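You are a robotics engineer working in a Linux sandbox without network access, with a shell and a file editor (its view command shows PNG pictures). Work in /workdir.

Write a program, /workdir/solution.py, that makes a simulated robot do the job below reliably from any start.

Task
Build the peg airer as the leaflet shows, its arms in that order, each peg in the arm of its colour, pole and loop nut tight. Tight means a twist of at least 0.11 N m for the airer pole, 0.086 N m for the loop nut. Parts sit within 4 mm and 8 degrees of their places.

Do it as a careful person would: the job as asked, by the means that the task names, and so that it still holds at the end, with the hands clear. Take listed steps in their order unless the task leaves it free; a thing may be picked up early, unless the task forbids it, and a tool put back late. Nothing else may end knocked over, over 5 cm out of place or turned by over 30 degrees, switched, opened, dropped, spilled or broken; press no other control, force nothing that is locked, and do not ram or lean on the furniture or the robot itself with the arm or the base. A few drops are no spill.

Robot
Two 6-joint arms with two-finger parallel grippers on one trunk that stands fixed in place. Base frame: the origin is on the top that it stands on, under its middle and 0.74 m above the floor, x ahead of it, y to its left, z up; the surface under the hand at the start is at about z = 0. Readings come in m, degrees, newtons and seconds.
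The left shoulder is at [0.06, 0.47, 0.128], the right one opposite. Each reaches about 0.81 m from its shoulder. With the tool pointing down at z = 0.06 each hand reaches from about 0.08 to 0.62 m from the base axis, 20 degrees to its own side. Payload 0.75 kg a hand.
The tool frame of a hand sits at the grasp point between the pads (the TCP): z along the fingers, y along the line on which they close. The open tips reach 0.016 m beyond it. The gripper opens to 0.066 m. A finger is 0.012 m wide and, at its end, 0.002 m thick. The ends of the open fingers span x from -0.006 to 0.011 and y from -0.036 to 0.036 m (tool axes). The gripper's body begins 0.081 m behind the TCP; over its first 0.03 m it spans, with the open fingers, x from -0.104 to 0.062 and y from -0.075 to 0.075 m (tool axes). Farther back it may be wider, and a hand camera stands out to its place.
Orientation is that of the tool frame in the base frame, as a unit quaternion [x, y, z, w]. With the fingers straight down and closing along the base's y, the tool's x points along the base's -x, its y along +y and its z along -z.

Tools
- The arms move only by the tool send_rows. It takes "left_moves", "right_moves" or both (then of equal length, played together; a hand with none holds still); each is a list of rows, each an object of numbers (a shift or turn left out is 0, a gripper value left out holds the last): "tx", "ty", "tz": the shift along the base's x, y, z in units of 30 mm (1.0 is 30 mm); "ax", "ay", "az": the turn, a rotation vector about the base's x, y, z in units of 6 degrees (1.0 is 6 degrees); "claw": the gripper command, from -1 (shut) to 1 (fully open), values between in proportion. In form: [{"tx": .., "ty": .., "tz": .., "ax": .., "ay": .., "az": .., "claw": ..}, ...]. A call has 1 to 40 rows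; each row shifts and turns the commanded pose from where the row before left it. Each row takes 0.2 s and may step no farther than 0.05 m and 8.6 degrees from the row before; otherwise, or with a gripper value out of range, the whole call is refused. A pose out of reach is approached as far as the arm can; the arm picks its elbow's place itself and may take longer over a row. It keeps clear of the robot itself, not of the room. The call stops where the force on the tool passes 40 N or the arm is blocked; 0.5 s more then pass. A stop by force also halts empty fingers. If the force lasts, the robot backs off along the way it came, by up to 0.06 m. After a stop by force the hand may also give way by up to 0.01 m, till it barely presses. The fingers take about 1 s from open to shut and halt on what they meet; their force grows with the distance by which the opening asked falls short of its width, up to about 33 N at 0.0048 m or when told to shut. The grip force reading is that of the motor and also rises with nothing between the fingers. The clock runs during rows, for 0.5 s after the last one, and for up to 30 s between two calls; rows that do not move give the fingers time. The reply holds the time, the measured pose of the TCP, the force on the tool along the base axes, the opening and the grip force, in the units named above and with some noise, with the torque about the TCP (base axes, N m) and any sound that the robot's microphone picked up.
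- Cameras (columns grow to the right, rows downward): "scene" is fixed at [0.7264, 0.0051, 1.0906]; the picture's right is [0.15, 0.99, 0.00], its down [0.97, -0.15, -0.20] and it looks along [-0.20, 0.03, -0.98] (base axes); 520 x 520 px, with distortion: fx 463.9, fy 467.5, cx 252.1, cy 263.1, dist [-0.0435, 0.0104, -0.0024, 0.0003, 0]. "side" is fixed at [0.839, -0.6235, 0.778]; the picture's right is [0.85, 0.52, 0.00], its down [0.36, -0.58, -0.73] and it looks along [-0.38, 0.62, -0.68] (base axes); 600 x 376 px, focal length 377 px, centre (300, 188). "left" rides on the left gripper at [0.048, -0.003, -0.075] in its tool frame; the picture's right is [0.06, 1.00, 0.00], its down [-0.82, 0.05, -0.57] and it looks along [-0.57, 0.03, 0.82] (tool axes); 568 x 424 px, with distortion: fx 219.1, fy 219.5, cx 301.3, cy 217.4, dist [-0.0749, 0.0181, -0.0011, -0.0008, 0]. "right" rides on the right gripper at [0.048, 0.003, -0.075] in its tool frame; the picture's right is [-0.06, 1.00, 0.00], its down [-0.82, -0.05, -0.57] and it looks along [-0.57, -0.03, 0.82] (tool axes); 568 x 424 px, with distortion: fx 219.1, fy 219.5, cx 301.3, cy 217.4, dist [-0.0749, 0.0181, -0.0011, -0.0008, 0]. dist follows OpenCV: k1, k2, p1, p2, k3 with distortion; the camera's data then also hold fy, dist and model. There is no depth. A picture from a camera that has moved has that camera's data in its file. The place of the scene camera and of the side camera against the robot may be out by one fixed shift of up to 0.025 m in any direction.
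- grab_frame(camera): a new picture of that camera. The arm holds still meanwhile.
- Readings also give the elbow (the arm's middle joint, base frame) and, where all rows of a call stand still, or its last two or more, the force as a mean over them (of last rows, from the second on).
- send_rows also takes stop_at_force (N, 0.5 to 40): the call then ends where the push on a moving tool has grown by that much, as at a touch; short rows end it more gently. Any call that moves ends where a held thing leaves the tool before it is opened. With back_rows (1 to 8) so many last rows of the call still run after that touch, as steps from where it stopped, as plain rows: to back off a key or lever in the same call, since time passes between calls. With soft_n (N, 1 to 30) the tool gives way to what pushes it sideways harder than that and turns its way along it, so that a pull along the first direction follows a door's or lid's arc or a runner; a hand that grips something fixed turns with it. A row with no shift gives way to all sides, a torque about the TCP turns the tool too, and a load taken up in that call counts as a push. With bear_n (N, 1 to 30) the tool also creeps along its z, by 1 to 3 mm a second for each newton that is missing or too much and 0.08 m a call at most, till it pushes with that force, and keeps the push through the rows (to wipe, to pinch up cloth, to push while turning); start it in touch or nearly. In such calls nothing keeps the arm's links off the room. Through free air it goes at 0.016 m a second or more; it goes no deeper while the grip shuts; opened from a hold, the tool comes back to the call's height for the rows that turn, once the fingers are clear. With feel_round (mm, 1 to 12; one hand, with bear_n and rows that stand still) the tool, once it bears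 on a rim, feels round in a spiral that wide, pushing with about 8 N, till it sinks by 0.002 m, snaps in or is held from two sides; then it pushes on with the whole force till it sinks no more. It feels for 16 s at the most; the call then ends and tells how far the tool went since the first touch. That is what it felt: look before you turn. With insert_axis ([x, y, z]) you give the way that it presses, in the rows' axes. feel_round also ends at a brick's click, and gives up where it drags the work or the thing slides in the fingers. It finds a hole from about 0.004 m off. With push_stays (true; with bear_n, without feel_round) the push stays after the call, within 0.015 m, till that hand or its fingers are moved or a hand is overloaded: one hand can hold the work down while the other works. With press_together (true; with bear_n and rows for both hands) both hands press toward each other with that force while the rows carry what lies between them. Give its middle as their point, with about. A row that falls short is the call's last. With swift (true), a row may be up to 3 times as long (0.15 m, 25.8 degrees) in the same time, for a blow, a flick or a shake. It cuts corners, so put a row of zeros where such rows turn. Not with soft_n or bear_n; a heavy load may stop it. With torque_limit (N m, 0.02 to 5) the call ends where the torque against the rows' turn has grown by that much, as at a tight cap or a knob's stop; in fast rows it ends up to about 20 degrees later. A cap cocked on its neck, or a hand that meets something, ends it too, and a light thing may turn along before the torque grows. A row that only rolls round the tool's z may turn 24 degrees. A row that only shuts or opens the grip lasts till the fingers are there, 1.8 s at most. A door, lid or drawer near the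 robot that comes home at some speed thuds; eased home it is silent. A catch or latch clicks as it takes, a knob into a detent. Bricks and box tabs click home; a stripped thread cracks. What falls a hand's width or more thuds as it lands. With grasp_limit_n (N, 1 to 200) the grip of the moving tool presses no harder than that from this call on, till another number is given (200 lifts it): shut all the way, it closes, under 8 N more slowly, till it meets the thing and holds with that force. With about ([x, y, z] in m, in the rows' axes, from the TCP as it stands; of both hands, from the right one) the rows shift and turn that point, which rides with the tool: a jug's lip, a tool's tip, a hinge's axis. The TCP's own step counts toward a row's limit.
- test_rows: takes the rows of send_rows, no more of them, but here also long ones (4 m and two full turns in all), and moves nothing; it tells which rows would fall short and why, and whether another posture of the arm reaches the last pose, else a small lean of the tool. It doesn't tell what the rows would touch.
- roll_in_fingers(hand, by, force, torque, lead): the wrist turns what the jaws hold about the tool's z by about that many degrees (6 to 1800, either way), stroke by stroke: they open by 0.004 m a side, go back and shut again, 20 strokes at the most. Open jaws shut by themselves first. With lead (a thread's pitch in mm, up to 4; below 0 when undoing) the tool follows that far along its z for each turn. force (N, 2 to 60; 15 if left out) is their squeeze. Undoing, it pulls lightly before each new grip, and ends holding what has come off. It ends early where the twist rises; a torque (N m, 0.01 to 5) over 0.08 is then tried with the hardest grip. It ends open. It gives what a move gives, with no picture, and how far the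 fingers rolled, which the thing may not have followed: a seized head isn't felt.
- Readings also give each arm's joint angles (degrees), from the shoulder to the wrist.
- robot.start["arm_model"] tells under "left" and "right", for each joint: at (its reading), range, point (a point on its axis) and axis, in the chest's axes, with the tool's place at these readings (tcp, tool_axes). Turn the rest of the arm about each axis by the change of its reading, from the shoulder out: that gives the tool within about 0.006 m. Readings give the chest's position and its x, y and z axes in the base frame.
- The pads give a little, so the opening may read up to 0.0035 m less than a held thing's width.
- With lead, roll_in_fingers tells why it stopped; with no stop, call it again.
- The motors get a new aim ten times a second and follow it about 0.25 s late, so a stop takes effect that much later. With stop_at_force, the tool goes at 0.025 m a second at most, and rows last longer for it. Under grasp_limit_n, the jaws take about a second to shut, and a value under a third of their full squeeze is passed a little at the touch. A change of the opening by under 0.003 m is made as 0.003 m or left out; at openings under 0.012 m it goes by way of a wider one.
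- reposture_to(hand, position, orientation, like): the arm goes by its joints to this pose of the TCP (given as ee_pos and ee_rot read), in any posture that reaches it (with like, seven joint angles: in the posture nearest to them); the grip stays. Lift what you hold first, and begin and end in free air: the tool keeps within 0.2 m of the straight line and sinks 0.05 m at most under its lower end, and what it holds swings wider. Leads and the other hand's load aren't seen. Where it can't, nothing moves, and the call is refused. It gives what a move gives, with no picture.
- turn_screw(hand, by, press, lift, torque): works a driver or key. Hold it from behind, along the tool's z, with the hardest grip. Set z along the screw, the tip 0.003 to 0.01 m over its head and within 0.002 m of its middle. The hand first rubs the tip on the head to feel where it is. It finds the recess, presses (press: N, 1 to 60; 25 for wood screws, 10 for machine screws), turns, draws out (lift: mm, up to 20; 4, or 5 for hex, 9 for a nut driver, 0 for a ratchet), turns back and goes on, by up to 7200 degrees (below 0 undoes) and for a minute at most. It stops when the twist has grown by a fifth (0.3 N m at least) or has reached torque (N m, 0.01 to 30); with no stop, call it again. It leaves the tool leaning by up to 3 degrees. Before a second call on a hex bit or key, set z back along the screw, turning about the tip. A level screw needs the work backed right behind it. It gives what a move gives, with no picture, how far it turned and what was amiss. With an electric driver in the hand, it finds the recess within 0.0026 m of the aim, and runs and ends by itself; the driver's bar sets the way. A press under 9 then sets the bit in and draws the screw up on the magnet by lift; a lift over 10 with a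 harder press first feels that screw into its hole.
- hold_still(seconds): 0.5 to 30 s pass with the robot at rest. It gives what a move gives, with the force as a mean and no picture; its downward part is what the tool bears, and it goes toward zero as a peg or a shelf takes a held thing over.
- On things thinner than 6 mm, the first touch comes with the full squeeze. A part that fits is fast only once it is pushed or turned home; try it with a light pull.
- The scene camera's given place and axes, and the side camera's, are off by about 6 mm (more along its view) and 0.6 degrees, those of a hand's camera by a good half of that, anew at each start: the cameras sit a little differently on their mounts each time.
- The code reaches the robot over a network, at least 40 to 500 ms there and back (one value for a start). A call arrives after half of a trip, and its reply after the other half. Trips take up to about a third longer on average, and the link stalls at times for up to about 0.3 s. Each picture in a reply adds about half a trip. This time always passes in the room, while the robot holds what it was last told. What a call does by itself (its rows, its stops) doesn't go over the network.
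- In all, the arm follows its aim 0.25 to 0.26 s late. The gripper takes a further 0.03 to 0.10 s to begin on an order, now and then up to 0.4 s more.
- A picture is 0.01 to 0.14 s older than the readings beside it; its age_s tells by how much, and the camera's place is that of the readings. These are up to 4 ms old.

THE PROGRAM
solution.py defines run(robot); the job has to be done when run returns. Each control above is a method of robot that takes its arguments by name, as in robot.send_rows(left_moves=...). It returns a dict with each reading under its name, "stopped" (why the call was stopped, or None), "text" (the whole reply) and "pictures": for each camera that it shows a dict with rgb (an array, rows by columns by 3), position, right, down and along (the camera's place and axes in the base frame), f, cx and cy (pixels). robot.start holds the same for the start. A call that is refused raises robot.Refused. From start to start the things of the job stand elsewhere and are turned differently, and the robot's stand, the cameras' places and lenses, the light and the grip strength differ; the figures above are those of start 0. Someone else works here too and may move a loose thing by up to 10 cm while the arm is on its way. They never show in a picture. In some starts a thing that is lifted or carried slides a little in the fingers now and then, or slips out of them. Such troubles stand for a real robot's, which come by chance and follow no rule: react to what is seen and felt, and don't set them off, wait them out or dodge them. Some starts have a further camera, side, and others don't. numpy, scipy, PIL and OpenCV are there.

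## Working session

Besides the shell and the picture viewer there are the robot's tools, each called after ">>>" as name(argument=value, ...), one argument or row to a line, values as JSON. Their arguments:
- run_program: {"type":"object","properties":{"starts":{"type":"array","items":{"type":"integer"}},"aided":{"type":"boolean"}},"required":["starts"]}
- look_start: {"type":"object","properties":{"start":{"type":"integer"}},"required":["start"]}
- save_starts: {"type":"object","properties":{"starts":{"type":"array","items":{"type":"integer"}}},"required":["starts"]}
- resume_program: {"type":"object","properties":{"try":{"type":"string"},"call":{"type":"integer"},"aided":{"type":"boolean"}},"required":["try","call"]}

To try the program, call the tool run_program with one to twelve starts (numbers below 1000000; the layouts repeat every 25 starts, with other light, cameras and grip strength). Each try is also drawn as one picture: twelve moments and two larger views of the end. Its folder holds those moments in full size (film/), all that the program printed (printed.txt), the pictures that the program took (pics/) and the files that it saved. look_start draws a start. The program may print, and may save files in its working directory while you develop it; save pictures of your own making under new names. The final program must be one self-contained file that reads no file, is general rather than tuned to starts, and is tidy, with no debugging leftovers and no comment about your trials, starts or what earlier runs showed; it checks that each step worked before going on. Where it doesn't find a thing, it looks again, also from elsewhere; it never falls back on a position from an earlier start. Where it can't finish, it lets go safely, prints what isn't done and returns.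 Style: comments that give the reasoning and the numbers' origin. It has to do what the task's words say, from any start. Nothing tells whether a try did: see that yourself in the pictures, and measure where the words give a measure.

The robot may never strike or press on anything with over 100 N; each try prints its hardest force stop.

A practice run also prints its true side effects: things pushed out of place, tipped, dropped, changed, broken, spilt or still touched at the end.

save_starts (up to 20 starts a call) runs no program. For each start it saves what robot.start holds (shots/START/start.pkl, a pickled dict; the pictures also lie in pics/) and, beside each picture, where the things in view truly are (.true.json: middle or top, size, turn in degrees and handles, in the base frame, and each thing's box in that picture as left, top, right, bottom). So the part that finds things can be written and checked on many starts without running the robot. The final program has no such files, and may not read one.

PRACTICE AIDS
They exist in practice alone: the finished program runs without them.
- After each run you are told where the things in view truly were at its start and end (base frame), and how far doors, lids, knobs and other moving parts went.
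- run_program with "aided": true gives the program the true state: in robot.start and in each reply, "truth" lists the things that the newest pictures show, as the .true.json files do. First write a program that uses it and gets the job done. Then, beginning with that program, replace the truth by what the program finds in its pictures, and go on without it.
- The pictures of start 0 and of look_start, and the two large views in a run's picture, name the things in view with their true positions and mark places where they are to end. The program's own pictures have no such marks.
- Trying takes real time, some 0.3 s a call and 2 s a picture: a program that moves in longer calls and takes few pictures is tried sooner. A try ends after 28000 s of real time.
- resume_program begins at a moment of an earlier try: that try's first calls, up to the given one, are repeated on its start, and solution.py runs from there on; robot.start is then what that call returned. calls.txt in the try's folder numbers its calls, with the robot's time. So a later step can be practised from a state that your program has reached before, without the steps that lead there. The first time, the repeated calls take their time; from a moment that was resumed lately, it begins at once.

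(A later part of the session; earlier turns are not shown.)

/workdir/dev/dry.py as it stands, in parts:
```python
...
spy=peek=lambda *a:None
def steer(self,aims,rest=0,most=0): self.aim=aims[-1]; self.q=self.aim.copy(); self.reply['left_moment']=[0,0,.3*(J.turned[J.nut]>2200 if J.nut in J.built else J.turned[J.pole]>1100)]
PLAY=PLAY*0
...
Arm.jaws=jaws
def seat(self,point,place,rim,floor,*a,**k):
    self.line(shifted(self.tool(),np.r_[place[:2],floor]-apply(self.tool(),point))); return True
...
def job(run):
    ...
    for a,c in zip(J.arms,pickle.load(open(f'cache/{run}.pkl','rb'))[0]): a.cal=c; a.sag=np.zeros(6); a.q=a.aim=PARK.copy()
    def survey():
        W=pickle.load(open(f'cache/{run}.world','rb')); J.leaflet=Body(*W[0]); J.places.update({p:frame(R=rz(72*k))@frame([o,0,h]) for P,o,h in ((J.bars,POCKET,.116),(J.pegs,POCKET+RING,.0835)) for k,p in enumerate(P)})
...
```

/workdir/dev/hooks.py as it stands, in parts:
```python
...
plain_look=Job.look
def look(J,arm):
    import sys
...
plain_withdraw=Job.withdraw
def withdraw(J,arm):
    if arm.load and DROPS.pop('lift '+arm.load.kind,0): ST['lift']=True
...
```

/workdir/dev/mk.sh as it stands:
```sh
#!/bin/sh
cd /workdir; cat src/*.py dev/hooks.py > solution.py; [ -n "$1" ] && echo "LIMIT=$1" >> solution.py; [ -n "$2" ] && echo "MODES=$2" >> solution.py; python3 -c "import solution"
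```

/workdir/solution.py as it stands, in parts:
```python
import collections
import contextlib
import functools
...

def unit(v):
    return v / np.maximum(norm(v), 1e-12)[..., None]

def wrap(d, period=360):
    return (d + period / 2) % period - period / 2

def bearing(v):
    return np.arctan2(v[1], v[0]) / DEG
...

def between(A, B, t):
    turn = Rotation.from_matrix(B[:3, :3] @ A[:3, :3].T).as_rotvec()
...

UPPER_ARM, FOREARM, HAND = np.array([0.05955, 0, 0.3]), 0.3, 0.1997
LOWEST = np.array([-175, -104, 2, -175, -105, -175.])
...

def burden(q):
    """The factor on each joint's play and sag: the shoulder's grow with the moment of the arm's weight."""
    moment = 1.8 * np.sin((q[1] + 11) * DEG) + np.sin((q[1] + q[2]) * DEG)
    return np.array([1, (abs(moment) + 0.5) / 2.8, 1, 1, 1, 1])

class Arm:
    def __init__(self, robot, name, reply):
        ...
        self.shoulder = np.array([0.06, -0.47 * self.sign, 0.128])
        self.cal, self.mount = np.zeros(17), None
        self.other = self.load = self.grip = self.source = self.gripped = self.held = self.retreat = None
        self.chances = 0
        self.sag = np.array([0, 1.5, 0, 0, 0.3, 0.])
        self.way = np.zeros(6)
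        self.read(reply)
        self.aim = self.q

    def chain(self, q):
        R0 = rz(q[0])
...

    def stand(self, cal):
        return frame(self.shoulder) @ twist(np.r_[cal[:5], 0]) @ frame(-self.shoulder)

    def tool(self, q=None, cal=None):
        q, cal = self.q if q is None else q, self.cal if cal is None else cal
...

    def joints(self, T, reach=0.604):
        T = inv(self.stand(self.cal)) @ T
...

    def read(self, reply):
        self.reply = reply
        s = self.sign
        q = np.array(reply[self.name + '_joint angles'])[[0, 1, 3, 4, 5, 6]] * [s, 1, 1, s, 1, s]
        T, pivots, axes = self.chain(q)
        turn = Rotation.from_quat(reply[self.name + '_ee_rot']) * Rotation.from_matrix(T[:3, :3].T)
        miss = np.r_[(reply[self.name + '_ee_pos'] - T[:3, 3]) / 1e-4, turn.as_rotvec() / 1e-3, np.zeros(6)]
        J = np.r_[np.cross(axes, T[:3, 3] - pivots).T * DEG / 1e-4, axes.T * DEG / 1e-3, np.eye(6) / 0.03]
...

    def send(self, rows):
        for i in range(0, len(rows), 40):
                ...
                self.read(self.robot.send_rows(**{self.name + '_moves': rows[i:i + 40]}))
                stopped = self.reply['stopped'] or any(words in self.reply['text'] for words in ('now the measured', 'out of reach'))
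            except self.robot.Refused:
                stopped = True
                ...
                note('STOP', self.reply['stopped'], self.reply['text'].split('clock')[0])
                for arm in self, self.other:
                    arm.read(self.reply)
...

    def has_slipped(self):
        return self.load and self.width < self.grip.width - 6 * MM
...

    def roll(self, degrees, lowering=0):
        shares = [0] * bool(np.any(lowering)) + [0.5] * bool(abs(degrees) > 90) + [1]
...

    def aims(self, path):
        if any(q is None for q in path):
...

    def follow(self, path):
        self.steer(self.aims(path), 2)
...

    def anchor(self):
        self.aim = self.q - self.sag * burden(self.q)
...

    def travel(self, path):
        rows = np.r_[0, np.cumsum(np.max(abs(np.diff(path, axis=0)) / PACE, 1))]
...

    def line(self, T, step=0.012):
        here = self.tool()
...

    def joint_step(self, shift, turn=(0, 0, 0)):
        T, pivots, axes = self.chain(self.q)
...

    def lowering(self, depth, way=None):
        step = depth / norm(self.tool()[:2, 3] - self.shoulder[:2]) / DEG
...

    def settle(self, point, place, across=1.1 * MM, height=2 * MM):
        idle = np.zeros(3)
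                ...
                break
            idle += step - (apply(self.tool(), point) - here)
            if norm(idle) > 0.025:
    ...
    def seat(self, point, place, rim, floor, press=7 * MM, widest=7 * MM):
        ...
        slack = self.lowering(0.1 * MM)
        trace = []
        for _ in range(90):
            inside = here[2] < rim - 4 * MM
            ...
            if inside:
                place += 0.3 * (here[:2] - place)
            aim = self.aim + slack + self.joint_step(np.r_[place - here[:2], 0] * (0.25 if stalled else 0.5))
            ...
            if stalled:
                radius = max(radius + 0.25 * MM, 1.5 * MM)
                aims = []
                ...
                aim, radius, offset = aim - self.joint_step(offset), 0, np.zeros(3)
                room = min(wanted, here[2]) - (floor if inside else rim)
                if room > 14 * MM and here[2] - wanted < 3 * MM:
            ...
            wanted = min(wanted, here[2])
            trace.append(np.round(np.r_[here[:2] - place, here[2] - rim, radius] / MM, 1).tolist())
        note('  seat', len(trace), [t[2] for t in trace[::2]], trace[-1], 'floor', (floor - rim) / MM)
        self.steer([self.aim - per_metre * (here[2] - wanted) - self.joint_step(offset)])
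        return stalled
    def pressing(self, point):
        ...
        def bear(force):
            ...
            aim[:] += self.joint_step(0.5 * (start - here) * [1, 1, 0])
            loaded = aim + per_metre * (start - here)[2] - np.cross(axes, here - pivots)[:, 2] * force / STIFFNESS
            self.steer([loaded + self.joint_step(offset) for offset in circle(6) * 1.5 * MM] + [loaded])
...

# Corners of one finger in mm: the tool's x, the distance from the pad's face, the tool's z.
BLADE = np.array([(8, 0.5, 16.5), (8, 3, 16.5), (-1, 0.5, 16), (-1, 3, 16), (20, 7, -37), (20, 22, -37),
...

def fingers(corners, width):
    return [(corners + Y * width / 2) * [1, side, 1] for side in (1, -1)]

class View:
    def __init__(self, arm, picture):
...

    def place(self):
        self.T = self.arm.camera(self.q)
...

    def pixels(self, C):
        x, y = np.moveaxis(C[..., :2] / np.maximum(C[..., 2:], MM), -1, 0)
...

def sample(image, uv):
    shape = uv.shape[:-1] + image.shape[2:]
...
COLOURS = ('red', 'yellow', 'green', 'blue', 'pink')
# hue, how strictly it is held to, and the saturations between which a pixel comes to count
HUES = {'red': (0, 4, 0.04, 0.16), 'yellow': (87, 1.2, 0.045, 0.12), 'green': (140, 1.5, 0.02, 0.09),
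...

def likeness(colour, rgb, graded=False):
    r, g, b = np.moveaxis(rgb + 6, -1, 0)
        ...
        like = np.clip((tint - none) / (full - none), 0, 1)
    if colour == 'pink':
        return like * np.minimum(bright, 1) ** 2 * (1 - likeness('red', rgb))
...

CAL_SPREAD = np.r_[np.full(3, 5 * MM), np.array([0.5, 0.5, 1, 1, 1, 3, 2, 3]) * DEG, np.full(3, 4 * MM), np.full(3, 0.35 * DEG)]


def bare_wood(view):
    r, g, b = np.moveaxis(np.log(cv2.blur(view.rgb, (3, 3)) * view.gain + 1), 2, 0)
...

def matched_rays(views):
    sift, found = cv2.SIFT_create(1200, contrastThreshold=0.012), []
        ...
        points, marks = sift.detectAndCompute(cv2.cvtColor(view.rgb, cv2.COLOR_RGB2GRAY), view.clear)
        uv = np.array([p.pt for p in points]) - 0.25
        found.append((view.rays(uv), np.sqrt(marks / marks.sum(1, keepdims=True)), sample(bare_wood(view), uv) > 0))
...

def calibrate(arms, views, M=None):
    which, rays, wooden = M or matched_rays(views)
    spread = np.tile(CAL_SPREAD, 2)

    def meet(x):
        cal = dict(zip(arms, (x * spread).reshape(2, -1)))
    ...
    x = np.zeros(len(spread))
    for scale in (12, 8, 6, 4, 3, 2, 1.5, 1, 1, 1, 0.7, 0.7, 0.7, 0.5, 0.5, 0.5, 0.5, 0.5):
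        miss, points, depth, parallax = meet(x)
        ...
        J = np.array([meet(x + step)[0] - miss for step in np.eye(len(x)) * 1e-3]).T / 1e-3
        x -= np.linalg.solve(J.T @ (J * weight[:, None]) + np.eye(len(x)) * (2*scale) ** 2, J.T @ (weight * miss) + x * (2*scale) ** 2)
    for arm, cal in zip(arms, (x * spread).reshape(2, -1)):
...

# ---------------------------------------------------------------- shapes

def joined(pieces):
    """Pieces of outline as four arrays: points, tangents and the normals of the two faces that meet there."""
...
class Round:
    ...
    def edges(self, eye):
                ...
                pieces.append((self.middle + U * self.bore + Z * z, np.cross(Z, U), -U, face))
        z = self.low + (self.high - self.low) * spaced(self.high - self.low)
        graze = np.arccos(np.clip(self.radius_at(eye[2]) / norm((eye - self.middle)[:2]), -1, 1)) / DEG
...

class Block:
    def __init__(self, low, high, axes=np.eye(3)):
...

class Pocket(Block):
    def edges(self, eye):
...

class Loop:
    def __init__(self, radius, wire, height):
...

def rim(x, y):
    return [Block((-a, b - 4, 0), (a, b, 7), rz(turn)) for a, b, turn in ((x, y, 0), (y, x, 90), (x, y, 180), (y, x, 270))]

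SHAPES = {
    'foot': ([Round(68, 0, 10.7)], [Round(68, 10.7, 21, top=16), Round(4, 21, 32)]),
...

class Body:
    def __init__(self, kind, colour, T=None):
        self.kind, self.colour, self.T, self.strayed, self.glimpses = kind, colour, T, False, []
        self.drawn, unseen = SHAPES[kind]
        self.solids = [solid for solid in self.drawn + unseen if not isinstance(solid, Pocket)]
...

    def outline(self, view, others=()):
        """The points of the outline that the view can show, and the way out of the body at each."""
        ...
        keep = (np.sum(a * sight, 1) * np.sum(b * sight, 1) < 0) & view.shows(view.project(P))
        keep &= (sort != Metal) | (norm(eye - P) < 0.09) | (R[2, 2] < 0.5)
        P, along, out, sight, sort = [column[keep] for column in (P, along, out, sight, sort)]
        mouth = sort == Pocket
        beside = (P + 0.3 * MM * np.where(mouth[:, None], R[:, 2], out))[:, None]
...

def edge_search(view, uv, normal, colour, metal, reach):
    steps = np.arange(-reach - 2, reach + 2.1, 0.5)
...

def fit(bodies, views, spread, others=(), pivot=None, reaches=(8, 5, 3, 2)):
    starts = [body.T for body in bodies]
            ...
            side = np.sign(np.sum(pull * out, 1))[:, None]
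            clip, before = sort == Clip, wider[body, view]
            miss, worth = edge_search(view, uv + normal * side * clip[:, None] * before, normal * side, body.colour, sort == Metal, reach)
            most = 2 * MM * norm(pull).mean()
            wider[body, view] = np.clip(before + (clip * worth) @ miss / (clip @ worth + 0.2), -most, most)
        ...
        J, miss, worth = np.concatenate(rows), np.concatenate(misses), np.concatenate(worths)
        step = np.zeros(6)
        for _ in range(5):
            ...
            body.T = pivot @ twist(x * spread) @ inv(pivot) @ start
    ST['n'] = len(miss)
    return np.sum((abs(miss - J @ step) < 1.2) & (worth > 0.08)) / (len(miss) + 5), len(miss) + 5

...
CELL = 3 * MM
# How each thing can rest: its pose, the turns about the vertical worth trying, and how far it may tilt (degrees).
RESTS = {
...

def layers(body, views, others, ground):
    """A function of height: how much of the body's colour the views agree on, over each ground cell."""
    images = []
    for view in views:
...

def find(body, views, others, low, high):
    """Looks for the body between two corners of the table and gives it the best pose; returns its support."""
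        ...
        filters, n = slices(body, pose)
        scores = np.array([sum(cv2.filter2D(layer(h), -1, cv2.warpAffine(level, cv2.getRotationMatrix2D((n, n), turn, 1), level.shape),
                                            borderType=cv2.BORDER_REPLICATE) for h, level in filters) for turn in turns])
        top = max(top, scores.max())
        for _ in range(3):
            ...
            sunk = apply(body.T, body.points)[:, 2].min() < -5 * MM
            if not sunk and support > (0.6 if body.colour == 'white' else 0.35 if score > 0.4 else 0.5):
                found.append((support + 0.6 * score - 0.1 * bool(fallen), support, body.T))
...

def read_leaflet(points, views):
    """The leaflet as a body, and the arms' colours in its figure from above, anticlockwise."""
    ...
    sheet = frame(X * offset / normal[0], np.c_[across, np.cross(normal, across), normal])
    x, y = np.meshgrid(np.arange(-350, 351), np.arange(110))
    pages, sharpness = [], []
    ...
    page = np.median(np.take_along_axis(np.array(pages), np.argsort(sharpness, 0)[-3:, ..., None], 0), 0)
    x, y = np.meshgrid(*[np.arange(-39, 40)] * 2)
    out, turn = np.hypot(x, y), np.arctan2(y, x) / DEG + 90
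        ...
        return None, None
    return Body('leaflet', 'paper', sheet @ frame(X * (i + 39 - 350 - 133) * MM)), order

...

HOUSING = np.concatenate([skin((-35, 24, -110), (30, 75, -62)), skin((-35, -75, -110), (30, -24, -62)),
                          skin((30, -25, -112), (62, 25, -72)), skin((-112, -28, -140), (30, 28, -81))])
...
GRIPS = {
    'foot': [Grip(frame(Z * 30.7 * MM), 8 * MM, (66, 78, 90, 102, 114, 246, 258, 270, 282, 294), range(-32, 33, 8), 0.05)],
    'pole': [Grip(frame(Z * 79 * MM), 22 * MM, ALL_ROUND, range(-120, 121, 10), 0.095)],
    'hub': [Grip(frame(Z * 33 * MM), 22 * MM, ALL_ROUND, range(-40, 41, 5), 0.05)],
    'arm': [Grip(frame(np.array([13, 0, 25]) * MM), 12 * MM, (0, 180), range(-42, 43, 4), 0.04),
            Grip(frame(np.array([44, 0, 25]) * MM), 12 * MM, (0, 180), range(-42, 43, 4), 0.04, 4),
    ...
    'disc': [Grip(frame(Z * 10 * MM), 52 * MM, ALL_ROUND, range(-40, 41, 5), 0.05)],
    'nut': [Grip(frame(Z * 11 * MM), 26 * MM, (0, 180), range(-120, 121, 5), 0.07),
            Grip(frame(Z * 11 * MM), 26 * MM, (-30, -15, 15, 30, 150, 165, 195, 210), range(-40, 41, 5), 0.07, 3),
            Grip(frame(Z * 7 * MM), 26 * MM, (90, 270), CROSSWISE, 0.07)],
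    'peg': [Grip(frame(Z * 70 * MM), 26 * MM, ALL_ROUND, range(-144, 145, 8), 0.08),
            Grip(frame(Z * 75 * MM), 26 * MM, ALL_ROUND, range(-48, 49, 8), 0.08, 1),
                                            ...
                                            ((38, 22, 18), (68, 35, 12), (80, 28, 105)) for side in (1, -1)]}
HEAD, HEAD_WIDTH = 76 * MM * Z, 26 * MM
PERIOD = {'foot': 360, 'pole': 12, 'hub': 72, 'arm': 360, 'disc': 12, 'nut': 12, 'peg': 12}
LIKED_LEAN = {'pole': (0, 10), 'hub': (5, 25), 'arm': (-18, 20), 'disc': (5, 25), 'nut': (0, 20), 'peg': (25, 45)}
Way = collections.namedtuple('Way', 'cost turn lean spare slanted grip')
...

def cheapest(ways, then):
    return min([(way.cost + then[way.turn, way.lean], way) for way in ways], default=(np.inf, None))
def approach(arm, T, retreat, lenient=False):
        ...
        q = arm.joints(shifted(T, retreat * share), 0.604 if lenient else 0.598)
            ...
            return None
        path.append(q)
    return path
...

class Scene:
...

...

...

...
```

```bash
cd /workdir && cat >> dev/ed.py <<'E'
import textwrap,re
def _at(f,start,k=0):
    L=open('/workdir/'+f).read().split('\n'); I=[i for i,l in enumerate(L) if l.strip().startswith(start)]
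    assert I,(f,start); i=I[k]; return L,i,' '*(len(L[i])-len(L[i].lstrip()))
def com(f,start,text,k=0):
    L,i,p=_at(f,start,k); L[i:i]=sum([textwrap.wrap(t,120,initial_indent=p+'# ',subsequent_indent=p+'# ') for t in text.split('\n')],[]); open('/workdir/'+f,'w').write('\n'.join(L))
def doc(f,start,text,k=0):
    L,i,p=_at(f,start,k); p+='    '
    if L[i+1].strip().startswith('"""'):
        j=i+1
        while not (L[j].rstrip().endswith('"""') and (j>i+1 or len(L[j].strip())>3)): j+=1
        del L[i+1:j+1]
        if not L[i+1]: del L[i+1]
    W=[]
    for t in ('"""'+text).split('\n'): W+=textwrap.wrap(t,120,initial_indent=p,subsequent_indent=p)+['']
    W=[W[0]+'"""'] if len(W)==2 else W[:-1]+[p+'"""']
    L[i+1:i+1]=W+['']*start.startswith('class'); open('/workdir/'+f,'w').write('\n'.join(L))
E
python3 - <<'E'
exec(open('/workdir/dev/ed.py').read())
sub(G,"hub_turn = np.mean([T[1, 3] for T in poses]) / POCKET","hub_turn = (np.mean([T[1, 3] for T in poses]) + 0.2 * MM) / POCKET")
sub(G,"abs(skew) > 3 * MM","abs(skew) > 2.7 * MM"); sub(G,"home - 0.8 * skew","home - skew")
sub(A,"import collections\n",'''"""Builds the peg airer: pole, hub, five arms in the leaflet's order, clamp disc, loop nut, and a peg in each arm.

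The parts fit with about half a millimetre to spare, while the arms' readings are several millimetres and degrees
off. So the hand cameras first survey the table, which calibrates each arm, shows the leaflet and locates everything.
From then on each part is measured again from close by before it is taken, measured in the fingers together with the
place it goes to, felt into that place, and looked at once more. A step that fails is planned anew from what is seen.

Lengths are in metres and angles in degrees, unless said otherwise. A frame T is a 4 x 4 matrix, and a posture q holds
an arm's six joint angles. The airer's arms are called bars here, to tell them from the robot's.
"""
import collections
''')
doc(A,'def unit(',"Vectors scaled to length 1, along the last axis.")
doc(A,'def wrap(',"The angle brought to within half a period of zero.")
doc(A,'def bearing(',"The direction of a vector as seen from above.")
doc(A,'def between(',"The frame a share t of the way from A to B.")
com(A,'UPPER_ARM,',"Links and joint ranges, as in the robot's arm model; the elbow sits 60 mm off the upper arm's line.")
com(A,'PLAY =',"How far each joint stops short of its aim through friction (degrees), and how much torque it gives per degree beyond that (N m); both are measured by comparing aims with readings.")
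com(A,'PACE =',"Degrees per row at which the soft joints still follow without swinging.")
doc(A,'def burden(',"The factor on each joint's play and sag: the shoulder's grow with the moment of the arm's weight.\nThe upper arm has 1.8 times the forearm's share in that moment, and its line lies 11 degrees off the joint's zero.")
doc(A,'class Arm',"One arm: its kinematics, its calibration, what it holds, and moves that allow for its soft joints.\nMoves are planned in joint angles, where friction and sag are simple, and only then turned into rows.")
sub(A,"""        self.cal, self.mount = np.zeros(17), None
        self.other = self.load = self.grip = self.source = self.gripped = self.held = self.retreat = None
        self.chances = 0
        self.sag = np.array([0, 1.5, 0, 0, 0.3, 0.])
        self.way = np.zeros(6)
        self.read(reply)
        self.aim = self.q
""","""        self.other = None
        self.cal = np.zeros(17)             # see CAL_SPREAD
        self.mount = None                   # the camera's frame on the tool, as its pictures give it
        self.load = self.grip = None        # the body in the fingers, and by which of its grips
        self.source = None                  # where the pads were when they took it
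        self.gripped = self.held = None     # its frame in the tool's: as it was taken, and as last seen
        self.chances = 0                    # tries left at setting it in with this hold
        self.retreat = None                 # the shift that takes the hand back to free air
        self.sag = np.array([0, 1.5, 0, 0, 0.3, 0])     # degrees by which weight bends each joint; learnt on the way
        self.way = np.zeros(6)              # which way each joint last turned, from -1 to 1
        self.read(reply)
        self.aim = self.q                   # the posture that is commanded
""")
doc(A,'def chain(',"The uncalibrated tool frame in a posture, with a point on each joint's axis and those axes.")
doc(A,'def stand(',"How the arm's base is truly shifted and tilted.")
doc(A,'def tool(',"The true tool frame, by default in the present posture.")
doc(A,'def joints(',"The posture, elbow up, that puts the true tool at T, or None. Stretched out, the wrist is 0.606 m away.")
doc(A,'def read(',"Takes the posture from a reply; the joint angles come in tenths of a degree, so the tool's pose refines them.")
com(A,'q = np.array(reply',"The third of the seven angles is fixed, and the left arm's rolls count the other way round.")
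com(A,'miss = np.r_[(reply',"Least squares, each reading weighed by its rounding: 0.1 mm, 0.001 rad and 0.03 degrees.")
doc(A,'def send(',"Plays rows, 40 to a call, and raises Trouble where the arm is stopped or its load slips.")
sub(A,"""                stopped = self.reply['stopped'] or any(words in self.reply['text'] for words in ('now the measured', 'out of reach'))
""","""                text = self.reply['text']
                stopped = self.reply['stopped'] or 'now the measured' in text or 'out of reach' in text
""")
com(A,'for arm in self, self.other',"A stop resets what is commanded, for both arms.")
doc(A,'def has_slipped(',"Whether the fingers have closed further on the load than the pads' give explains.")
doc(A,'def steer(',"Commands these postures in turn, in rows just within the limits of 50 mm and 8.6 degrees, then rests.")
doc(A,'def roll(',"Rolls the wrist, after a lowering; a pure roll may take 24 degrees a row, and a long one goes by its middle.")
doc(A,'def aims(',"What to command so that the joints truly follow the path: ahead by their play, and up by their sag.")
doc(A,'def follow(',"Moves along a path of postures, and puts most of the error at its end down to sag.")
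doc(A,'def anchor(',"Makes the commanded pose known by setting it outright, where the arm is; rows only ever add to it.")
doc(A,'def travel(',"Moves through free air along a path of postures, easing in and out so that nothing swings.")
doc(A,'def line(',"Moves the tool straight to T, at 60 mm a second.")
doc(A,'def joint_step(',"The change of posture that gives a small shift and turn (radians) of the tool.")
doc(A,'def lowering(',"The change of aim that lowers the tool by the shoulder alone, first taking up most of that joint's play.\nThe shoulder sticks over about 20 mm of height, the other joints over 1 to 3 mm. So fine moves set the height with it and then leave it alone. With way 0 its aim is left in the middle of the play, so that it doesn't press.")
doc(A,'def settle(',"Nudges a point of the tool to a place, till the readings show it there; the limits widen if that drags on.")
com(A,'idle += step',"Nudges that come to nothing add up to a push; more than the shoulder's play means an obstacle.")
doc(A,'def seat(',"Lowers a point of the tool onto a place by feel, and tells whether it came to rest on something.\nThe point is at height rim where the parts first meet, and at floor where they sit. The force readings are too rough for this, so touch is told by the point lagging behind its aim by press, at about 1 N a millimetre. If that happens above the floor, the hand circles ever wider, up to widest, till the part drops in.")
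com(A,'place += 0.3',"Once the parts engage, they know better than the camera where the axis is.")
com(A,'radius = max(radius',"The spiral grows by about 0.8 mm a turn, less than the 1 mm of play that it looks for.")
com(A,'room = min(wanted',"Long steps while nothing can be in the way, short ones near the rim and the floor.")
com(A,'self.steer([self.aim - per_metre',"Take the push off, lest the hand jump when it lets go.")
com(A,'loaded = aim +',"Each joint is aimed ahead by its share of the force, so the push is straight down; a small circle shakes off the friction that would turn it aside.")
sub(A,"        trace = []\n",""); sub(A,"            trace.append(np.round(np.r_[here[:2] - place, here[2] - rim, radius] / MM, 1).tolist())\n","            trace(here[:2] - place, here[2] - rim, radius)\n")
sub(A,"note('  seat', len(trace), [t[2] for t in trace[::2]], trace[-1], 'floor', (floor - rim) / MM)","note('  seat', traced(), 'floor', (floor - rim) / MM)")

sub(B,"# Corners of one finger in mm: the tool's x, the distance from the pad's face, the tool's z.","# Corners of one finger in mm, as its hand's camera shows it: tool x, distance from the pad's face, tool z.")
doc(B,'def fingers(',"Points of one finger, placed on both at that opening.")
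doc(B,'class View',"A hand camera's picture, with its lens, its true pose T and the mask, clear, of what the fingers don't hide.")
com(B,'crept =',"The arm creeps on after a move; the camera's place in the picture's data tells how far.")
com(B,'dark =',"White balance by the fingers, which are in every picture and of a slightly warm dark grey.")
doc(B,'def place(',"Works out the pose and the mask from the arm's present calibration.")
doc(B,'def pixels(',"Where points in the camera's frame show; the distortion is capped outside the picture, lest it fold back.")
doc(B,'def sample(',"The image's values at any array of pixel positions; zero outside it.")
sub(B,"# hue, how strictly it is held to, and the saturations between which a pixel comes to count","# The plastics as they look after white balance: hue (the direction of red - green, green - blue), how strictly it is\n# held to, and the saturations between which a pixel comes to count. Red is strict, to keep it from wood and from pink.")
doc(B,'def likeness(',"How much each pixel looks like that colour; graded, it doesn't level off at 1, which suits finding edges.")
com(B,"if colour == 'pink'","Pink is so pale that noise in shadows and the fringes of red would pass for it.")

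sub(C,"def calibrate(arms, views, M=None):","def calibrate(arms, views):"); sub(C,"M or matched_rays","matched_rays")
sub(C,"        x -= np.linalg.solve(J.T @ (J * weight[:, None]) + np.eye(len(x)) * (2*scale) ** 2, J.T @ (weight * miss) + x * (2*scale) ** 2)","        prior = (2 * scale) ** 2\n        x -= np.linalg.solve(J.T @ (J * weight[:, None]) + prior * np.eye(len(x)), J.T @ (weight * miss) + prior * x)")
com(C,'CAL_SPREAD =',"An arm's unknown errors and their likely size, after the robot's description: its base's shift (3) and tilt (2), the joints' zeros (6), and its camera's shift (3) and turn (3) on the mount.")
doc(C,'def bare_wood(',"The mask of what has the table top's colour.")
doc(C,'def matched_rays(',"Features that two views share: which views, the ray in each, and whether the feature is on wood.")
com(C,'uv = np.array([p.pt',"OpenCV's SIFT reports places a quarter of a pixel too far right and down.")
doc(C,'def calibrate(',"Finds the arms' errors that make the rays to each shared feature meet, and returns those features' places.\nRays alone cannot tell what is level, so the wood's grain is also held to z = 0, once it is sharp enough.")
doc(C,'def meet(',"For errors x: the rays' misses in pixels, where they meet, how far away, and the sine of their angle.")
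com(C,'for scale in (12',"Gauss-Newton steps; the misses that still count (scale, in pixels) narrow down, which sheds false matches.")

sub(D,"# ---------------------------------------------------------------- shapes\n","# ---------------------------------------------------------------- shapes\n# Each solid gives its signed distance from points, and the edges that may be part of its outline as an eye sees it.\n")
com(D,'z = self.low + (self.high',"The two lines along which the eye's rays graze the side.")
doc(D,'class Block',"A box between two corners, in mm along the given axes.")
doc(D,'class Pocket',"A box-shaped hole, of which only the mouth shows.")
doc(D,'class Loop',"An upright ring of round wire; sizes in mm.")
doc(D,'def rim(',"The four low walls of a tray with these half sizes.")
com(D,'SHAPES =',"Each kind of thing, measured in close pictures: the solids whose outline is looked for, and those that only take up room. A part's origin is under its axis, a bar's under its tongue. Two kinds are room to be kept free: the canopy is what the finished airer sweeps as it turns, and a berth is what the fingers need round a standing peg.")
doc(D,'class Body',"A thing on the table, at the pose T.")
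sub(D,"        self.kind, self.colour, self.T, self.strayed, self.glimpses = kind, colour, T, False, []\n","        self.kind, self.colour, self.T = kind, colour, T\n        self.strayed = False    # it has to be looked for before T is trusted\n        self.glimpses = []      # a view from a grasp that was called off, which adds depth to the next one\n")
doc(D,'def outline(',"The points of the outline that the view can show: place, tangent, way out of the body, and sort of solid.")
com(D,'keep &= (sort != Metal)',"Metal mirrors what is round it, so its edges only count from close by, or where it lies flat.")
com(D,'mouth = sort == Pocket',"Walk along the ray just beside each point: it must not run into the body itself, nor into another body in front, nor into one of the same colour behind.")
doc(D,'def edge_search(',"How many pixels out along each normal the body's true edge lies, and how sure that is, from 0 to 1.\nAn edge is a peak in the change of colour, near where it is expected, at which the body's colour fades outward.")
com(D,'bulge =',"A parabola through the peak gives the fraction of a pixel.")
doc(D,'def fit(',"Moves the bodies, as one, till their outlines lie on edges in the views, looking ever fewer pixels far.\nThe spread says how far they may be off along (mm) and about (degrees) the pivot's axes. Returns the support, which is the share of outline points that found an edge, and their number; five more are counted as not found, so that a scrap of outline proves little.")
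com(D,'clip, before =',"What a clip's edges all miss by is its turn, not its place.")
sub(D,"""            miss, worth = edge_search(view, uv + normal * side * clip[:, None] * before, normal * side, body.colour, sort == Metal, reach)
""","""            uv += normal * side * clip[:, None] * before
            miss, worth = edge_search(view, uv, normal * side, body.colour, sort == Metal, reach)
""")
com(D,'step = np.zeros(6)',"Least squares in units of the spread, reweighted so that stray edges count for little.")
sub(D,"    ST['n'] = len(miss)\n","")

sub(E,"# How each thing can rest: its pose, the turns about the vertical worth trying, and how far it may tilt (degrees).","# How each thing can rest, as laid out and then as fallen: its pose (a tray's floor is 4 mm up), the turns about the\n# vertical that are worth trying, and how far it may tilt.")
doc(E,'def layers(',"A function of height: how much of the body's colour the views agree on, over each ground cell.\nOnly at a thing's true height do views from different places agree. The leaflet's drawings and known things of the same colour are masked out, and views from over 0.4 m away count for little.")
doc(E,'def find(',"Looks for the body between two corners of the table and gives it the best pose; tells whether it is found.\nFor each way of resting, the three best matches by colour are fitted by their outline in the nearest views.")
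sub(E,"""        scores = np.array([sum(cv2.filter2D(layer(h), -1, cv2.warpAffine(level, cv2.getRotationMatrix2D((n, n), turn, 1), level.shape),
                                            borderType=cv2.BORDER_REPLICATE) for h, level in filters) for turn in turns])
""","""        turners = [cv2.getRotationMatrix2D((n, n), turn, 1) for turn in turns]
        scores = np.array([sum(cv2.filter2D(layer(h), -1, cv2.warpAffine(level, M, level.shape),
                                            borderType=cv2.BORDER_REPLICATE) for h, level in filters) for M in turners])
""")
com(E,'if not sunk and',"Glare and labels are white, too, so white parts need the best outline.")
doc(E,'def read_leaflet(',"The leaflet as a body, and the bars' colours in its figure from above, anticlockwise; None if it isn't seen.\nThe sheet leans at 60 degrees in front of the trunk, and its plane is the one that the features there lie in.")
com(E,'x, y = np.meshgrid(np.arange(-350',"Flatten its lowest 110 mm, at a pixel a millimetre and with the paper made white, from the three sharpest views.")
com(E,'x, y = np.meshgrid(*[np.arange(-39',"The figure is a star: a dark disc of 16 mm radius, with five spokes from 20 to 38 mm out.")
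com(E,"return Body('leaflet'","The star is printed 133 mm to the right of the sheet's middle.")
E
python3 - <<'E'
exec(open('/workdir/dev/ed.py').read())
com(F,'HOUSING =',"The hand, for keeping clear of things: its two slides, the camera and the motor, after the robot's description.")
com(F,'PAD =',"The middle of the pads in the tool's frame: the ends of the fingers lie 3 mm off its axis and 16 mm beyond the TCP.")
com(F,'Grip =',"The ways to hold each part: where the pads go on it, its width there, the hand's turns and leans to choose from (see pointing), how far to rise to get clear, a cost for using it to set the part in (infinite: only for moving it about), and by how much the pads stay short of that point.")
sub(F,"    'foot': [Grip(","    # The foot is wider than the jaws, so it is dragged by its stud.\n    'foot': [Grip(")
com(F,"'arm': [Grip(","A bar is held near its tongue, which a slip then moves least; one that has fallen over, by its side or back.")
com(F,"'nut': [Grip(","The fingers pass on either side of the nut's loop, or come from the side when it lies flat.")
com(F,"'peg': [Grip(","A peg goes by its head; one that lies awkwardly, by its clip or with the fingertips.")
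com(F,'STOPS =',"The poses in which a part can be let go on the table to take it another way. A bar that has fallen over is let go part of the way round, with its ring on the table, and rolls onto the next face.")
sub(F,"HEAD, HEAD_WIDTH = 76 * MM * Z, 26 * MM","HEAD, HEAD_WIDTH = 76 * MM * Z, 26 * MM     # the top of a peg")
com(F,'PERIOD =',"The turn after which a part fits again; round parts are tried every 12 degrees.")
com(F,'LIKED_LEAN =',"The hand's lean at which its camera sees both the part and the place it goes to, and the leeway on that.")
com(F,'Way =',"A way to take a part: indices into the grip's turns and leans, the gap beside each finger, and whether the hand comes along its fingers rather than from above.")
doc(F,'def cheapest(',"The least cost, with its way, of taking a part and then doing what costs then[turn, lean].")
sub(F,"""        if q is None or q[2] > 141 or not 15 - 5 * lenient < q[4] < 118 + 3 * lenient or max(abs(q[[3, 5]])) > 160 + 8 * lenient or (path and max(abs(q - path[-1])) > 30):
            return None
""","""        if q is None or (path and max(abs(q - path[-1])) > 30):
            return None
        # Leave room for corrections: off the joints' ends, a folded elbow and a straight wrist.
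        if q[2] > 141 or not 15 - 5 * lenient < q[4] < 118 + 3 * lenient or max(abs(q[[3, 5]])) > 160 + 8 * lenient:
            return None
""")
doc(F,'class Scene',"What is on the table, and how to move among it. Lenient plans accept closer shaves, as a last resort.")
sub(F,"        self.things, self.shunned = [], []\n","        self.things = []\n        self.shunned = []       # tool frames at which something went wrong; a new try keeps off them\n        self.rack = None        # the parts tray, with its rack for five pegs\n        self.table = None       # the area that is surely table top: the hull of all that stands on it\n        self.canopy = None      # the room that the airer needs\n")
com(F,'needed =',"Ask for 25 mm of air, but near either end only for what the hand has there.")
com(F,'strain =',"Rolls near their ends, a stretched elbow and a straight wrist make the hand less exact.")
sub(F,"""            strain = ((q[..., 3] / 200) ** 2 + (q[..., 5] / 250) ** 4 + ((np.maximum([52, 40] - q[..., [2, 4]], 0) / [15, 30]) ** 2).sum(-1)).max(1)
            costs[reached] = np.where(gaps.min(1) > (-4 * MM if lenient else MM), strain + 3 * np.exp(-gaps / (6 * MM)).sum(1), np.inf)
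""","""            strain = (q[..., 3] / 200) ** 2 + (q[..., 5] / 250) ** 4
            strain += ((np.maximum([52, 40] - q[..., [2, 4]], 0) / [15, 30]) ** 2).sum(-1)
            crowding = 3 * np.exp(-gaps / (6 * MM)).sum(1)
            costs[reached] = np.where(gaps.min(1) > (-4 * MM if lenient else MM), strain.max(1) + crowding, np.inf)
""")
com(F,'shut, reached =',"Nothing but the body may come between the fingertips as they shut.")
doc(F,'def lifts(',"Whether the body comes free along the retreat; what it stands or hangs in only lets it go straight up.")
doc(F,'def holes(',"The poses of pegs that hang in the rack, whose holes are 43 mm apart.")
doc(F,'def free_holes(',"Those in which the peg would touch nothing but the rack.")
com(F,'on_table =',"A place has level ground under it, nothing on it, and is well outside the airer.")
sub(F,"        P = P[on_table & borne & (norm(P - self.canopy.T[:3, 3]) > 0.22) & (distance(P[:, None] + np.r_[patch + MM * Z, patch + 0.015 * Z]).min(1) > 0)]\n","        empty = distance(P[:, None] + np.r_[patch + MM * Z, patch + 0.015 * Z]).min(1) > 0\n        P = P[on_table & borne & empty & (norm(P - self.canopy.T[:3, 3]) > 0.22)]\n")
com(F,'for arm in arms:',"A hand can lean most freely about 0.45 m from its shoulder.")
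doc(F,'def detour(',"How to move the body to where the first arm can take it for one of the mounts: (arm, way, pose), or None.\nPegs go into the rack if they can. The search ends at a good enough cost, and grows less choosy as it goes on.")
com(F,"rests, mounts = STOPS['arm'][5:]","A bar on its back takes two moves; the first only brings it onto its side.")
sub(F,"""                        then = self.mounts(arm, body, stop, rise)[0][1] if stops is holes else self.puts(arm, body, grip, stop, 0.04)
                        cost, way = cheapest(ways, then)
                        if cost < best[0]:
                            lying = Body(body.kind, body.colour, settled(body, stop))
                            with self.imagining(present=[lying]):
                                cost += min(np.min(self.grasps(arms[0], last, lying.T, 8 * MM) + then) for last, then in mounts)
""","""                        cost, way = cheapest(ways, self.mounts(arm, body, stop, rise)[0][1] if stops is holes else
                                             self.puts(arm, body, grip, stop, 0.04))
                        if cost < best[0]:
                            cost += self.retake(arms[0], Body(body.kind, body.colour, settled(body, stop)), mounts)
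""")
sub(F,"    def detour(",'''    def retake(self, arm, body, mounts):
        """The least cost of taking an imagined body for one of the mounts."""
        with self.imagining(present=[body]):
            return min(np.min(self.grasps(arm, grip, body.T, 8 * MM) + then) for grip, then in mounts)

    def detour(''')
doc(F,'def work_spot(',"Where to build: the left hand must reach straight down onto the nut, which it can within 0.53 m of its shoulder.\nThe spot is as near to the right arm as that allows, with the foot off the trays and the pegs' tips off the leaflet.")

com(G,'SURVEY =',"Postures of the left arm (the right one mirrors them) that keep the hand high above all things and show its half of the table and the leaflet. Every joint takes very different angles, so that its error can be told from the others'.")
sub(G,"TABLE = (0.15, -0.65), (0.8, 0.65)","TABLE = (0.15, -0.65), (0.8, 0.65)      # corners of the area that the hands reach")
sub(G,"# Heights of each part over its final place: where it clears the airer, first meets it, and comes to rest on it.","# Heights of each part over its final place: where it clears the airer, first meets it, and comes to rest on it.\n# They follow from the shapes; pole and nut rest on the start of their threads, and a peg on its push fit.")
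sub(G,"HOVER = 12 * MM","HOVER = 12 * MM                         # more than a travelling arm ends off its aim")
sub(G,"POCKET, RING = 22.5 * MM, 127.5 * MM","POCKET, RING = 22.5 * MM, 127.5 * MM    # from the pole to a bar's tongue, and from there to its ring")
doc(G,'class Job',"The build. The right hand fits the bars, from the tray on its side, and the left hand all else.")
cut(G,"        self.places = {body","\n    # ------------------------------------------------------------ moving","""        # Each part's final pose in the foot's frame; those of the bars and pegs come with the leaflet.
        self.places = {body: frame(Z * height * MM) for body, height in
                       ((self.foot, 0), (self.pole, 20), (self.hub, 110), (self.disc, 148), (self.nut, 160))}
        self.leaflet = None
        self.built = [self.foot]
        self.loose = set()                      # set in, but not yet screwed down or pressed home
        self.askew = {}                         # bars out of line, and how far anticlockwise their rings are
        self.turned = collections.Counter()     # degrees that the pole and the nut have been screwed
        self.tries = collections.Counter()      # how often a peg has been pressed, or a bar straightened
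        self.bound_for = frame()                # where a hand last travelled to
        self.mishaps = 0
""")
doc(G,'def look(',"A view from the arm's camera; empty fingers open first, to hide less.")
doc(G,'def survey(',"Calibrates the arms, reads the leaflet and finds every thing.")
com(G,"for arm in self.arms:","The first pictures are taken at rest, so they give each camera's place on its tool.")
com(G,'for elsewhere in',"If the leaflet isn't made out, the round is repeated a little to either side.")
sub(G,"""                for q in (SURVEY + elsewhere * np.array([4, 0, 0, 0, 0, 12])) * [-arm.sign, 1, 1, -arm.sign, 1, -arm.sign]:""","""                for q in mirrored(arm, SURVEY + elsewhere * np.array([4, 0, 0, 0, 0, 12])):""")
sub(G,"""            postures = SURVEY * [-arm.sign, 1, 1, -arm.sign, 1, -arm.sign]
""","""            # The best view of the last known place has it 0.2 m ahead, and above the fingers in the picture.
            postures = mirrored(arm, SURVEY)
""")
sub(G,"def upright(T):\n",'def mirrored(arm, postures):\n    """Postures of the left arm, as they are for that arm."""\n    return postures * [-arm.sign, 1, 1, -arm.sign, 1, -arm.sign]\n\n\ndef upright(T):\n')
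com(G,'for bodies, pictures, low, high',"Each thing is first looked for on the side where it is laid out, the larger ones before the smaller.")
com(G,'pin = apply(',"The pole stands on a pin of its tray, on which nothing may be set down later.")
doc(G,'def refit(',"Corrects the pose of bodies that move as one from the views, if these show them; tells whether they do.\nUnless the fit from the present pose is plainly right, each of the moves is tried as a start, too, and has to beat it by a margin. Chance alone gives a support of about 0.2.")
sub(G,"""            fits.append(((support - 0.2) * count - (0.13 * fits[0][2] if fits else 0), support, count, [body.T for body in bodies]))
""","""            margin = 0.13 * fits[0][2] if fits else 0
            fits.append(((support - 0.2) * count - margin, support, count, [body.T for body in bodies]))
""")
cut(G,"        P = frame(before[0]","        for body, T in zip(bodies, poses if","        note_fit(bodies, support, fits, pivot, poses, before)\n")
doc(G,'def stand_airer(',"Puts all built parts in their places on a foot at T.")
com(G,'poses = np.array([self.foot.T',"The hub may have spun by any amount, so the bars' colours vote on its turn before the outline is fitted.")
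com(G,'tilt = 0.3 if',"One view gives no depth, so the body is taken to be at its known height.")
com(G,'if distance > 4 * MM or angle > 8',"The fingers may have only 4 mm to spare, so a larger correction needs a new plan.")
sub(G,"""        if not self.refit([body], views, (4, 4, 0.5 if len(views) == 1 else 2, tilt, tilt, 5), frame((body.T @ grip.pose)[:3, 3]),
                          enough=0.6 if body.colour == 'white' else 0.5 if body.kind == 'arm' else 0.4):
""","""        enough = 0.6 if body.colour == 'white' else 0.5 if body.kind == 'arm' else 0.4
        spread = 4, 4, 0.5 if len(views) == 1 else 2, tilt, tilt, 5
        if not self.refit([body], views, spread, frame((body.T @ grip.pose)[:3, 3]), enough=enough):
""")
com(G,'arm.gripped = arm.held =',"Shutting centres the body between the fingers, but not along the pads.")
doc(G,'def withdraw(',"Takes the hand back to free air; a rise starts with the shoulder alone, or its lag would drag the hand sideways.")
doc(G,'def let_go(',"Opens just enough to miss the neighbours, and withdraws.\nThe nut's loop is 36 mm wide and needs more, and a finger that is underneath the load is drawn out sideways.")
doc(G,'def put_down(',"Hangs the load in the rack or, by feel, lays it on the table.")
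sub(G,"arm.seat(PAD, place, 1, place[2], 4 * MM, -1)","arm.seat(PAD, place, rim=1, floor=place[2], press=4 * MM, widest=-1)     # no rim to find, so no circling")
sub(G,"""        for pose in itertools.chain(holes, *[poses for rest in STOPS[body.kind] for poses in scene.free_places(body, [arm], rest)]):
""","""        places = [poses for rest in STOPS[body.kind] for poses in scene.free_places(body, [arm], rest)]
        for pose in itertools.chain(holes, *places):
""")
sub(G,"""                gaps = {part: body.distance(apply(part.T, part.points)).min() for part in self.places if part not in (body, *self.built)}
""","""                # It may be hemmed in. Pegs topple at a touch, so they are moved away rather than shaved past.
                gaps = {part: body.distance(apply(part.T, part.points)).min()
                        for part in self.places if part not in (body, *self.built)}
""")
com(G,'views, guess =',"Load and base are measured twice on the way down, each time in one picture, so that the arm's errors cancel.")
com(G,'lead = Z *',"The point that is steered is the one that meets the rim: a peg's shank, or the bottom of any other part.")
com(G,'if not met or norm',"A part that sits on the rim is still high; a peg may lean in its ring, since pressing will right it.")
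sub(G,"""        if not met or norm(off[:2]) > 9 * MM or off[2] > floor + (7 * MM if base.kind == 'arm' else max(3 * MM, 0.3 * (rim - floor))):
""","""        leeway = 7 * MM if base.kind == 'arm' else max(3 * MM, 0.3 * (rim - floor))
        if not met or norm(off[:2]) > 9 * MM or off[2] > floor + leeway:
""")
doc(G,'def back_off(',"Frees a hand from wherever a step left it.")
doc(G,'def mount(',"Fetches a part, sets it in on its base, and checks that it stays there.")
doc(G,'def drag_foot(',"Slides the foot, which is laid out too far away to build on, to the work spot.")
com(G,'foot.T = frame(foot.T[:3, 3] * [1, 1, 0], rz(',"With the foot's x along the way, the grip's turns put a finger behind the stud, to push it.")
com(G,'if norm(gap + 2 * MM * X)',"It may stop a little short, but hardly any nearer to the leaflet.")
sub(G,"""            options = [(*cheapest(self.scene.picks(arm, foot, grip), self.scene.puts(arm, foot, grip, shifted(foot.T, gap), grip.rise)), arm)
""","""            goal = shifted(foot.T, gap)
            options = [(*cheapest(self.scene.picks(arm, foot, grip), self.scene.puts(arm, foot, grip, goal, grip.rise)), arm)
""")
com(G,'if norm(gap) > 1.5 * MM and',"The 8 mm stud reads about 7 mm; less means that it is working its way out of the pads.")
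doc(G,'def clear_spot(',"Moves the pegs that the airer would stand over or shut in, while they can still be reached.")
doc(G,'def screw(',"Screws the pole or the nut down in strokes of the wrist, till it is tight.\nIts thread takes about whole degrees in all. Tightness much earlier than that would be a jam.")
com(G,'free = torques',"The last stretch goes in small steps, so as not to overtighten. Each stroke first bears down a little.")
com(G,'swing = np.exp(',"A wrist that is off the thread's axis is pulled round in a circle; the next stroke moves toward its middle.")
doc(G,'def turn_hub(',"Pushes the bar round with the shut fingers, 0.1 m from the pole; clockwise, which cannot loosen the pole.")
com(G,'spots = [self.foot.T',"The fingers come down 16 degrees behind the bar, and touch it at 6.")
com(G,'self.foot.strayed = True',"Should the sweep break off, the airer has to be looked for again.",k=3)
doc(G,'def fit_bar(',"Fits the next bar in the leaflet's order, after turning the hub till its pocket lies in the handy direction.")
sub(G,"""        bar = self.right.load or next(bar for bar in self.bars if bar not in self.built)
        ahead = lambda bar: wrap(bearing(self.place(bar, self.foot)[:3, 0]) - direction - 155) + 155
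""","""        def ahead(bar):
            \"\"\"How far clockwise the bar's pocket has to go, from -25 to 335 degrees.\"\"\"
            return wrap(bearing(self.place(bar, self.foot)[:3, 0]) - direction - 155) + 155

        bar = self.right.load or next(bar for bar in self.bars if bar not in self.built)
""")
com(G,'self.screw(self.nut, 180',"Strokes of half a turn bring the fingers back to either side of the loop.")
doc(G,'def press_pair(',"Presses the peg home while the other hand does the same to one across the airer.\nA peg takes 5 to 25 N, and 10 N on one ring alone would tip the airer over. Both are held by the head, which keeps them from jamming askew.")
com(G,'bear, proud =',"The bars bend under the push, so a head that is home reads 2 mm low; that hand then eases off by 5 N.")
doc(G,'def check_peg(',"Notes whether the peg is home, if the views show it; the limits keep inside the task's 4 mm and 8 degrees.")
doc(G,'def fit_peg(',"Sets the next peg into the ring of its colour or, once all are in, presses one home.")
doc(G,'def check_all(',"Looks the whole airer over from above the nut, in three directions, and notes what is left to put right.")
com(G,'poses = []',"A bar can swing 4 degrees in its pocket, which is 9 mm at its ring and over 4 mm at its middle. The pockets are hidden now, so the tongues' mean shift tells the hub's turn; the nut has dragged them 0.2 mm clockwise.")
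doc(G,'def build(',"The steps, in the leaflet's order.")
sub(G,"""        scene.table = Delaunay(np.concatenate([apply(t.T, t.points) for t in scene.things] + [[a.shoulder for a in self.arms]])[:, :2])
""","""        standing = [apply(thing.T, thing.points) for thing in scene.things] + [[arm.shoulder for arm in self.arms]]
        scene.table = Delaunay(np.concatenate(standing)[:, :2])
""")
sub(F,"""        distance = lambda P: np.min([thing.distance(P) for thing in self.things if thing is not body], 0)
""",""); sub(F,"""        corners = apply(rest, body.points)
""","""        def distance(P):
            return np.min([thing.distance(P) for thing in self.things if thing is not body], 0)

        corners = apply(rest, body.points)
""")
sub('dev/hooks.py',"MID={","""TR=[]
def trace(*a): TR.append(np.round(np.r_[a]/MM,1).tolist())
def traced():
    s=f"{len(TR)} {[t[2] for t in TR[::2]]} {TR[-1:]}"; TR.clear(); return s
def note_fit(bodies,support,fits,pivot,poses,before):
    P = frame(before[0][:3, 3]) if pivot is None else pivot
    note('  refit', 'airer' if len(bodies) > 2 else bodies[0], float(support), [round(f[0]) for f in fits] if len(fits) > 1 else '', fits[0][2] - 5, untwist(inv(P) @ poses[0] @ inv(before[0]) @ P) / np.repeat([MM, DEG], 3))
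MID={""")
h=open('/workdir/dev/hooks.py').read(); open('/workdir/dev/aid.py','a').write('\n'+h[h.index('TR=[]'):h.index('MID={')])
E
cat > dev/final.py <<'E'
"Writes the final solution.py: src without the logging lines."
import glob,re,ast,sys
L=''.join(open(f).read() for f in sorted(glob.glob('/workdir/src/*.py'))).split('\n')
s='\n'.join(l for l in L if not re.match(r'\s*(if [^:]*: )?(note|spy|peek|trace|note_fit|DBG\.append)\(',l))
ast.parse(s); left=re.findall(r'\b(note|spy|peek|traced?|DBG|ST|note_fit)[(.\[]',s); assert not left,left
open(sys.argv[1] if len(sys.argv)>1 else '/workdir/solution.py','w').write(s)
print(s.count('\n'),'lines; long:',[(i+1,len(l)) for i,l in enumerate(s.split('\n')) if len(l)>130])
E
python3 dev/final.py /tmp/final.py; python3 -m pyflakes /tmp/final.py 2>&1 | head; grep -n -B1 -A2 "Should the sweep\|The first pictures are\|A hand can lean" /tmp/final.py | cut -c1-110; sh dev/mk.sh 2800; python3 dev/dry.py 124 110 | grep -v screwed | cut -c1-100; python3 /tmp/t9.py | head -3
```

```text
2169 lines; long: [(890, 135), (1078, 148), (1256, 133), (1273, 132), (1503, 131)]
python3.13: No module named pyflakes
1264-        P, worth = P[headroom > 0.03], headroom[headroom > 0.03]
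1265:        # A hand can lean most freely about 0.45 m from its shoulder.
1266-        for arm in arms:
1267-            worth -= 2 * (norm((P - arm.shoulder)[:, :2]) - 0.45) ** 2
--
1441-        """Calibrates the arms, reads the leaflet and finds every thing."""
1442:        # The first pictures are taken at rest, so they give each camera's place on its tool.
1443-        for arm in self.arms:
1444-            View(arm, self.robot.start['pictures'][arm.name])
--
1976-        arm.line(tools[0])
1977:        # Should the sweep break off, the airer has to be looked for again.
1978-        self.foot.strayed = True
1979-        arm.follow([arm.joints(T) for T in tools + tools[-2:-4:-1]])
110 t31 OK via 0 ['press red peg green peg [3.53 4.07 3.47 7.2 ] [35, 25]', 'press pink peg yellow p
124 t62 OK via 1 ['press red peg green peg [ 3.78  4.22  3.71 13.39] [45, 25]', 'press pink peg yell
157 true [-4. -4. -1.  3.  5.] est [-4.9 -4.6 -2.9  2.2  5.1]
  161 true [-3. -6. -4.  1. -0.] est [-2.6 -5.  -1.8  2.   1. ]
  129 true [-0. -2. -3. -3.  0.] est [-0.7 -2.2 -2.5 -2.7 -0.5]
```

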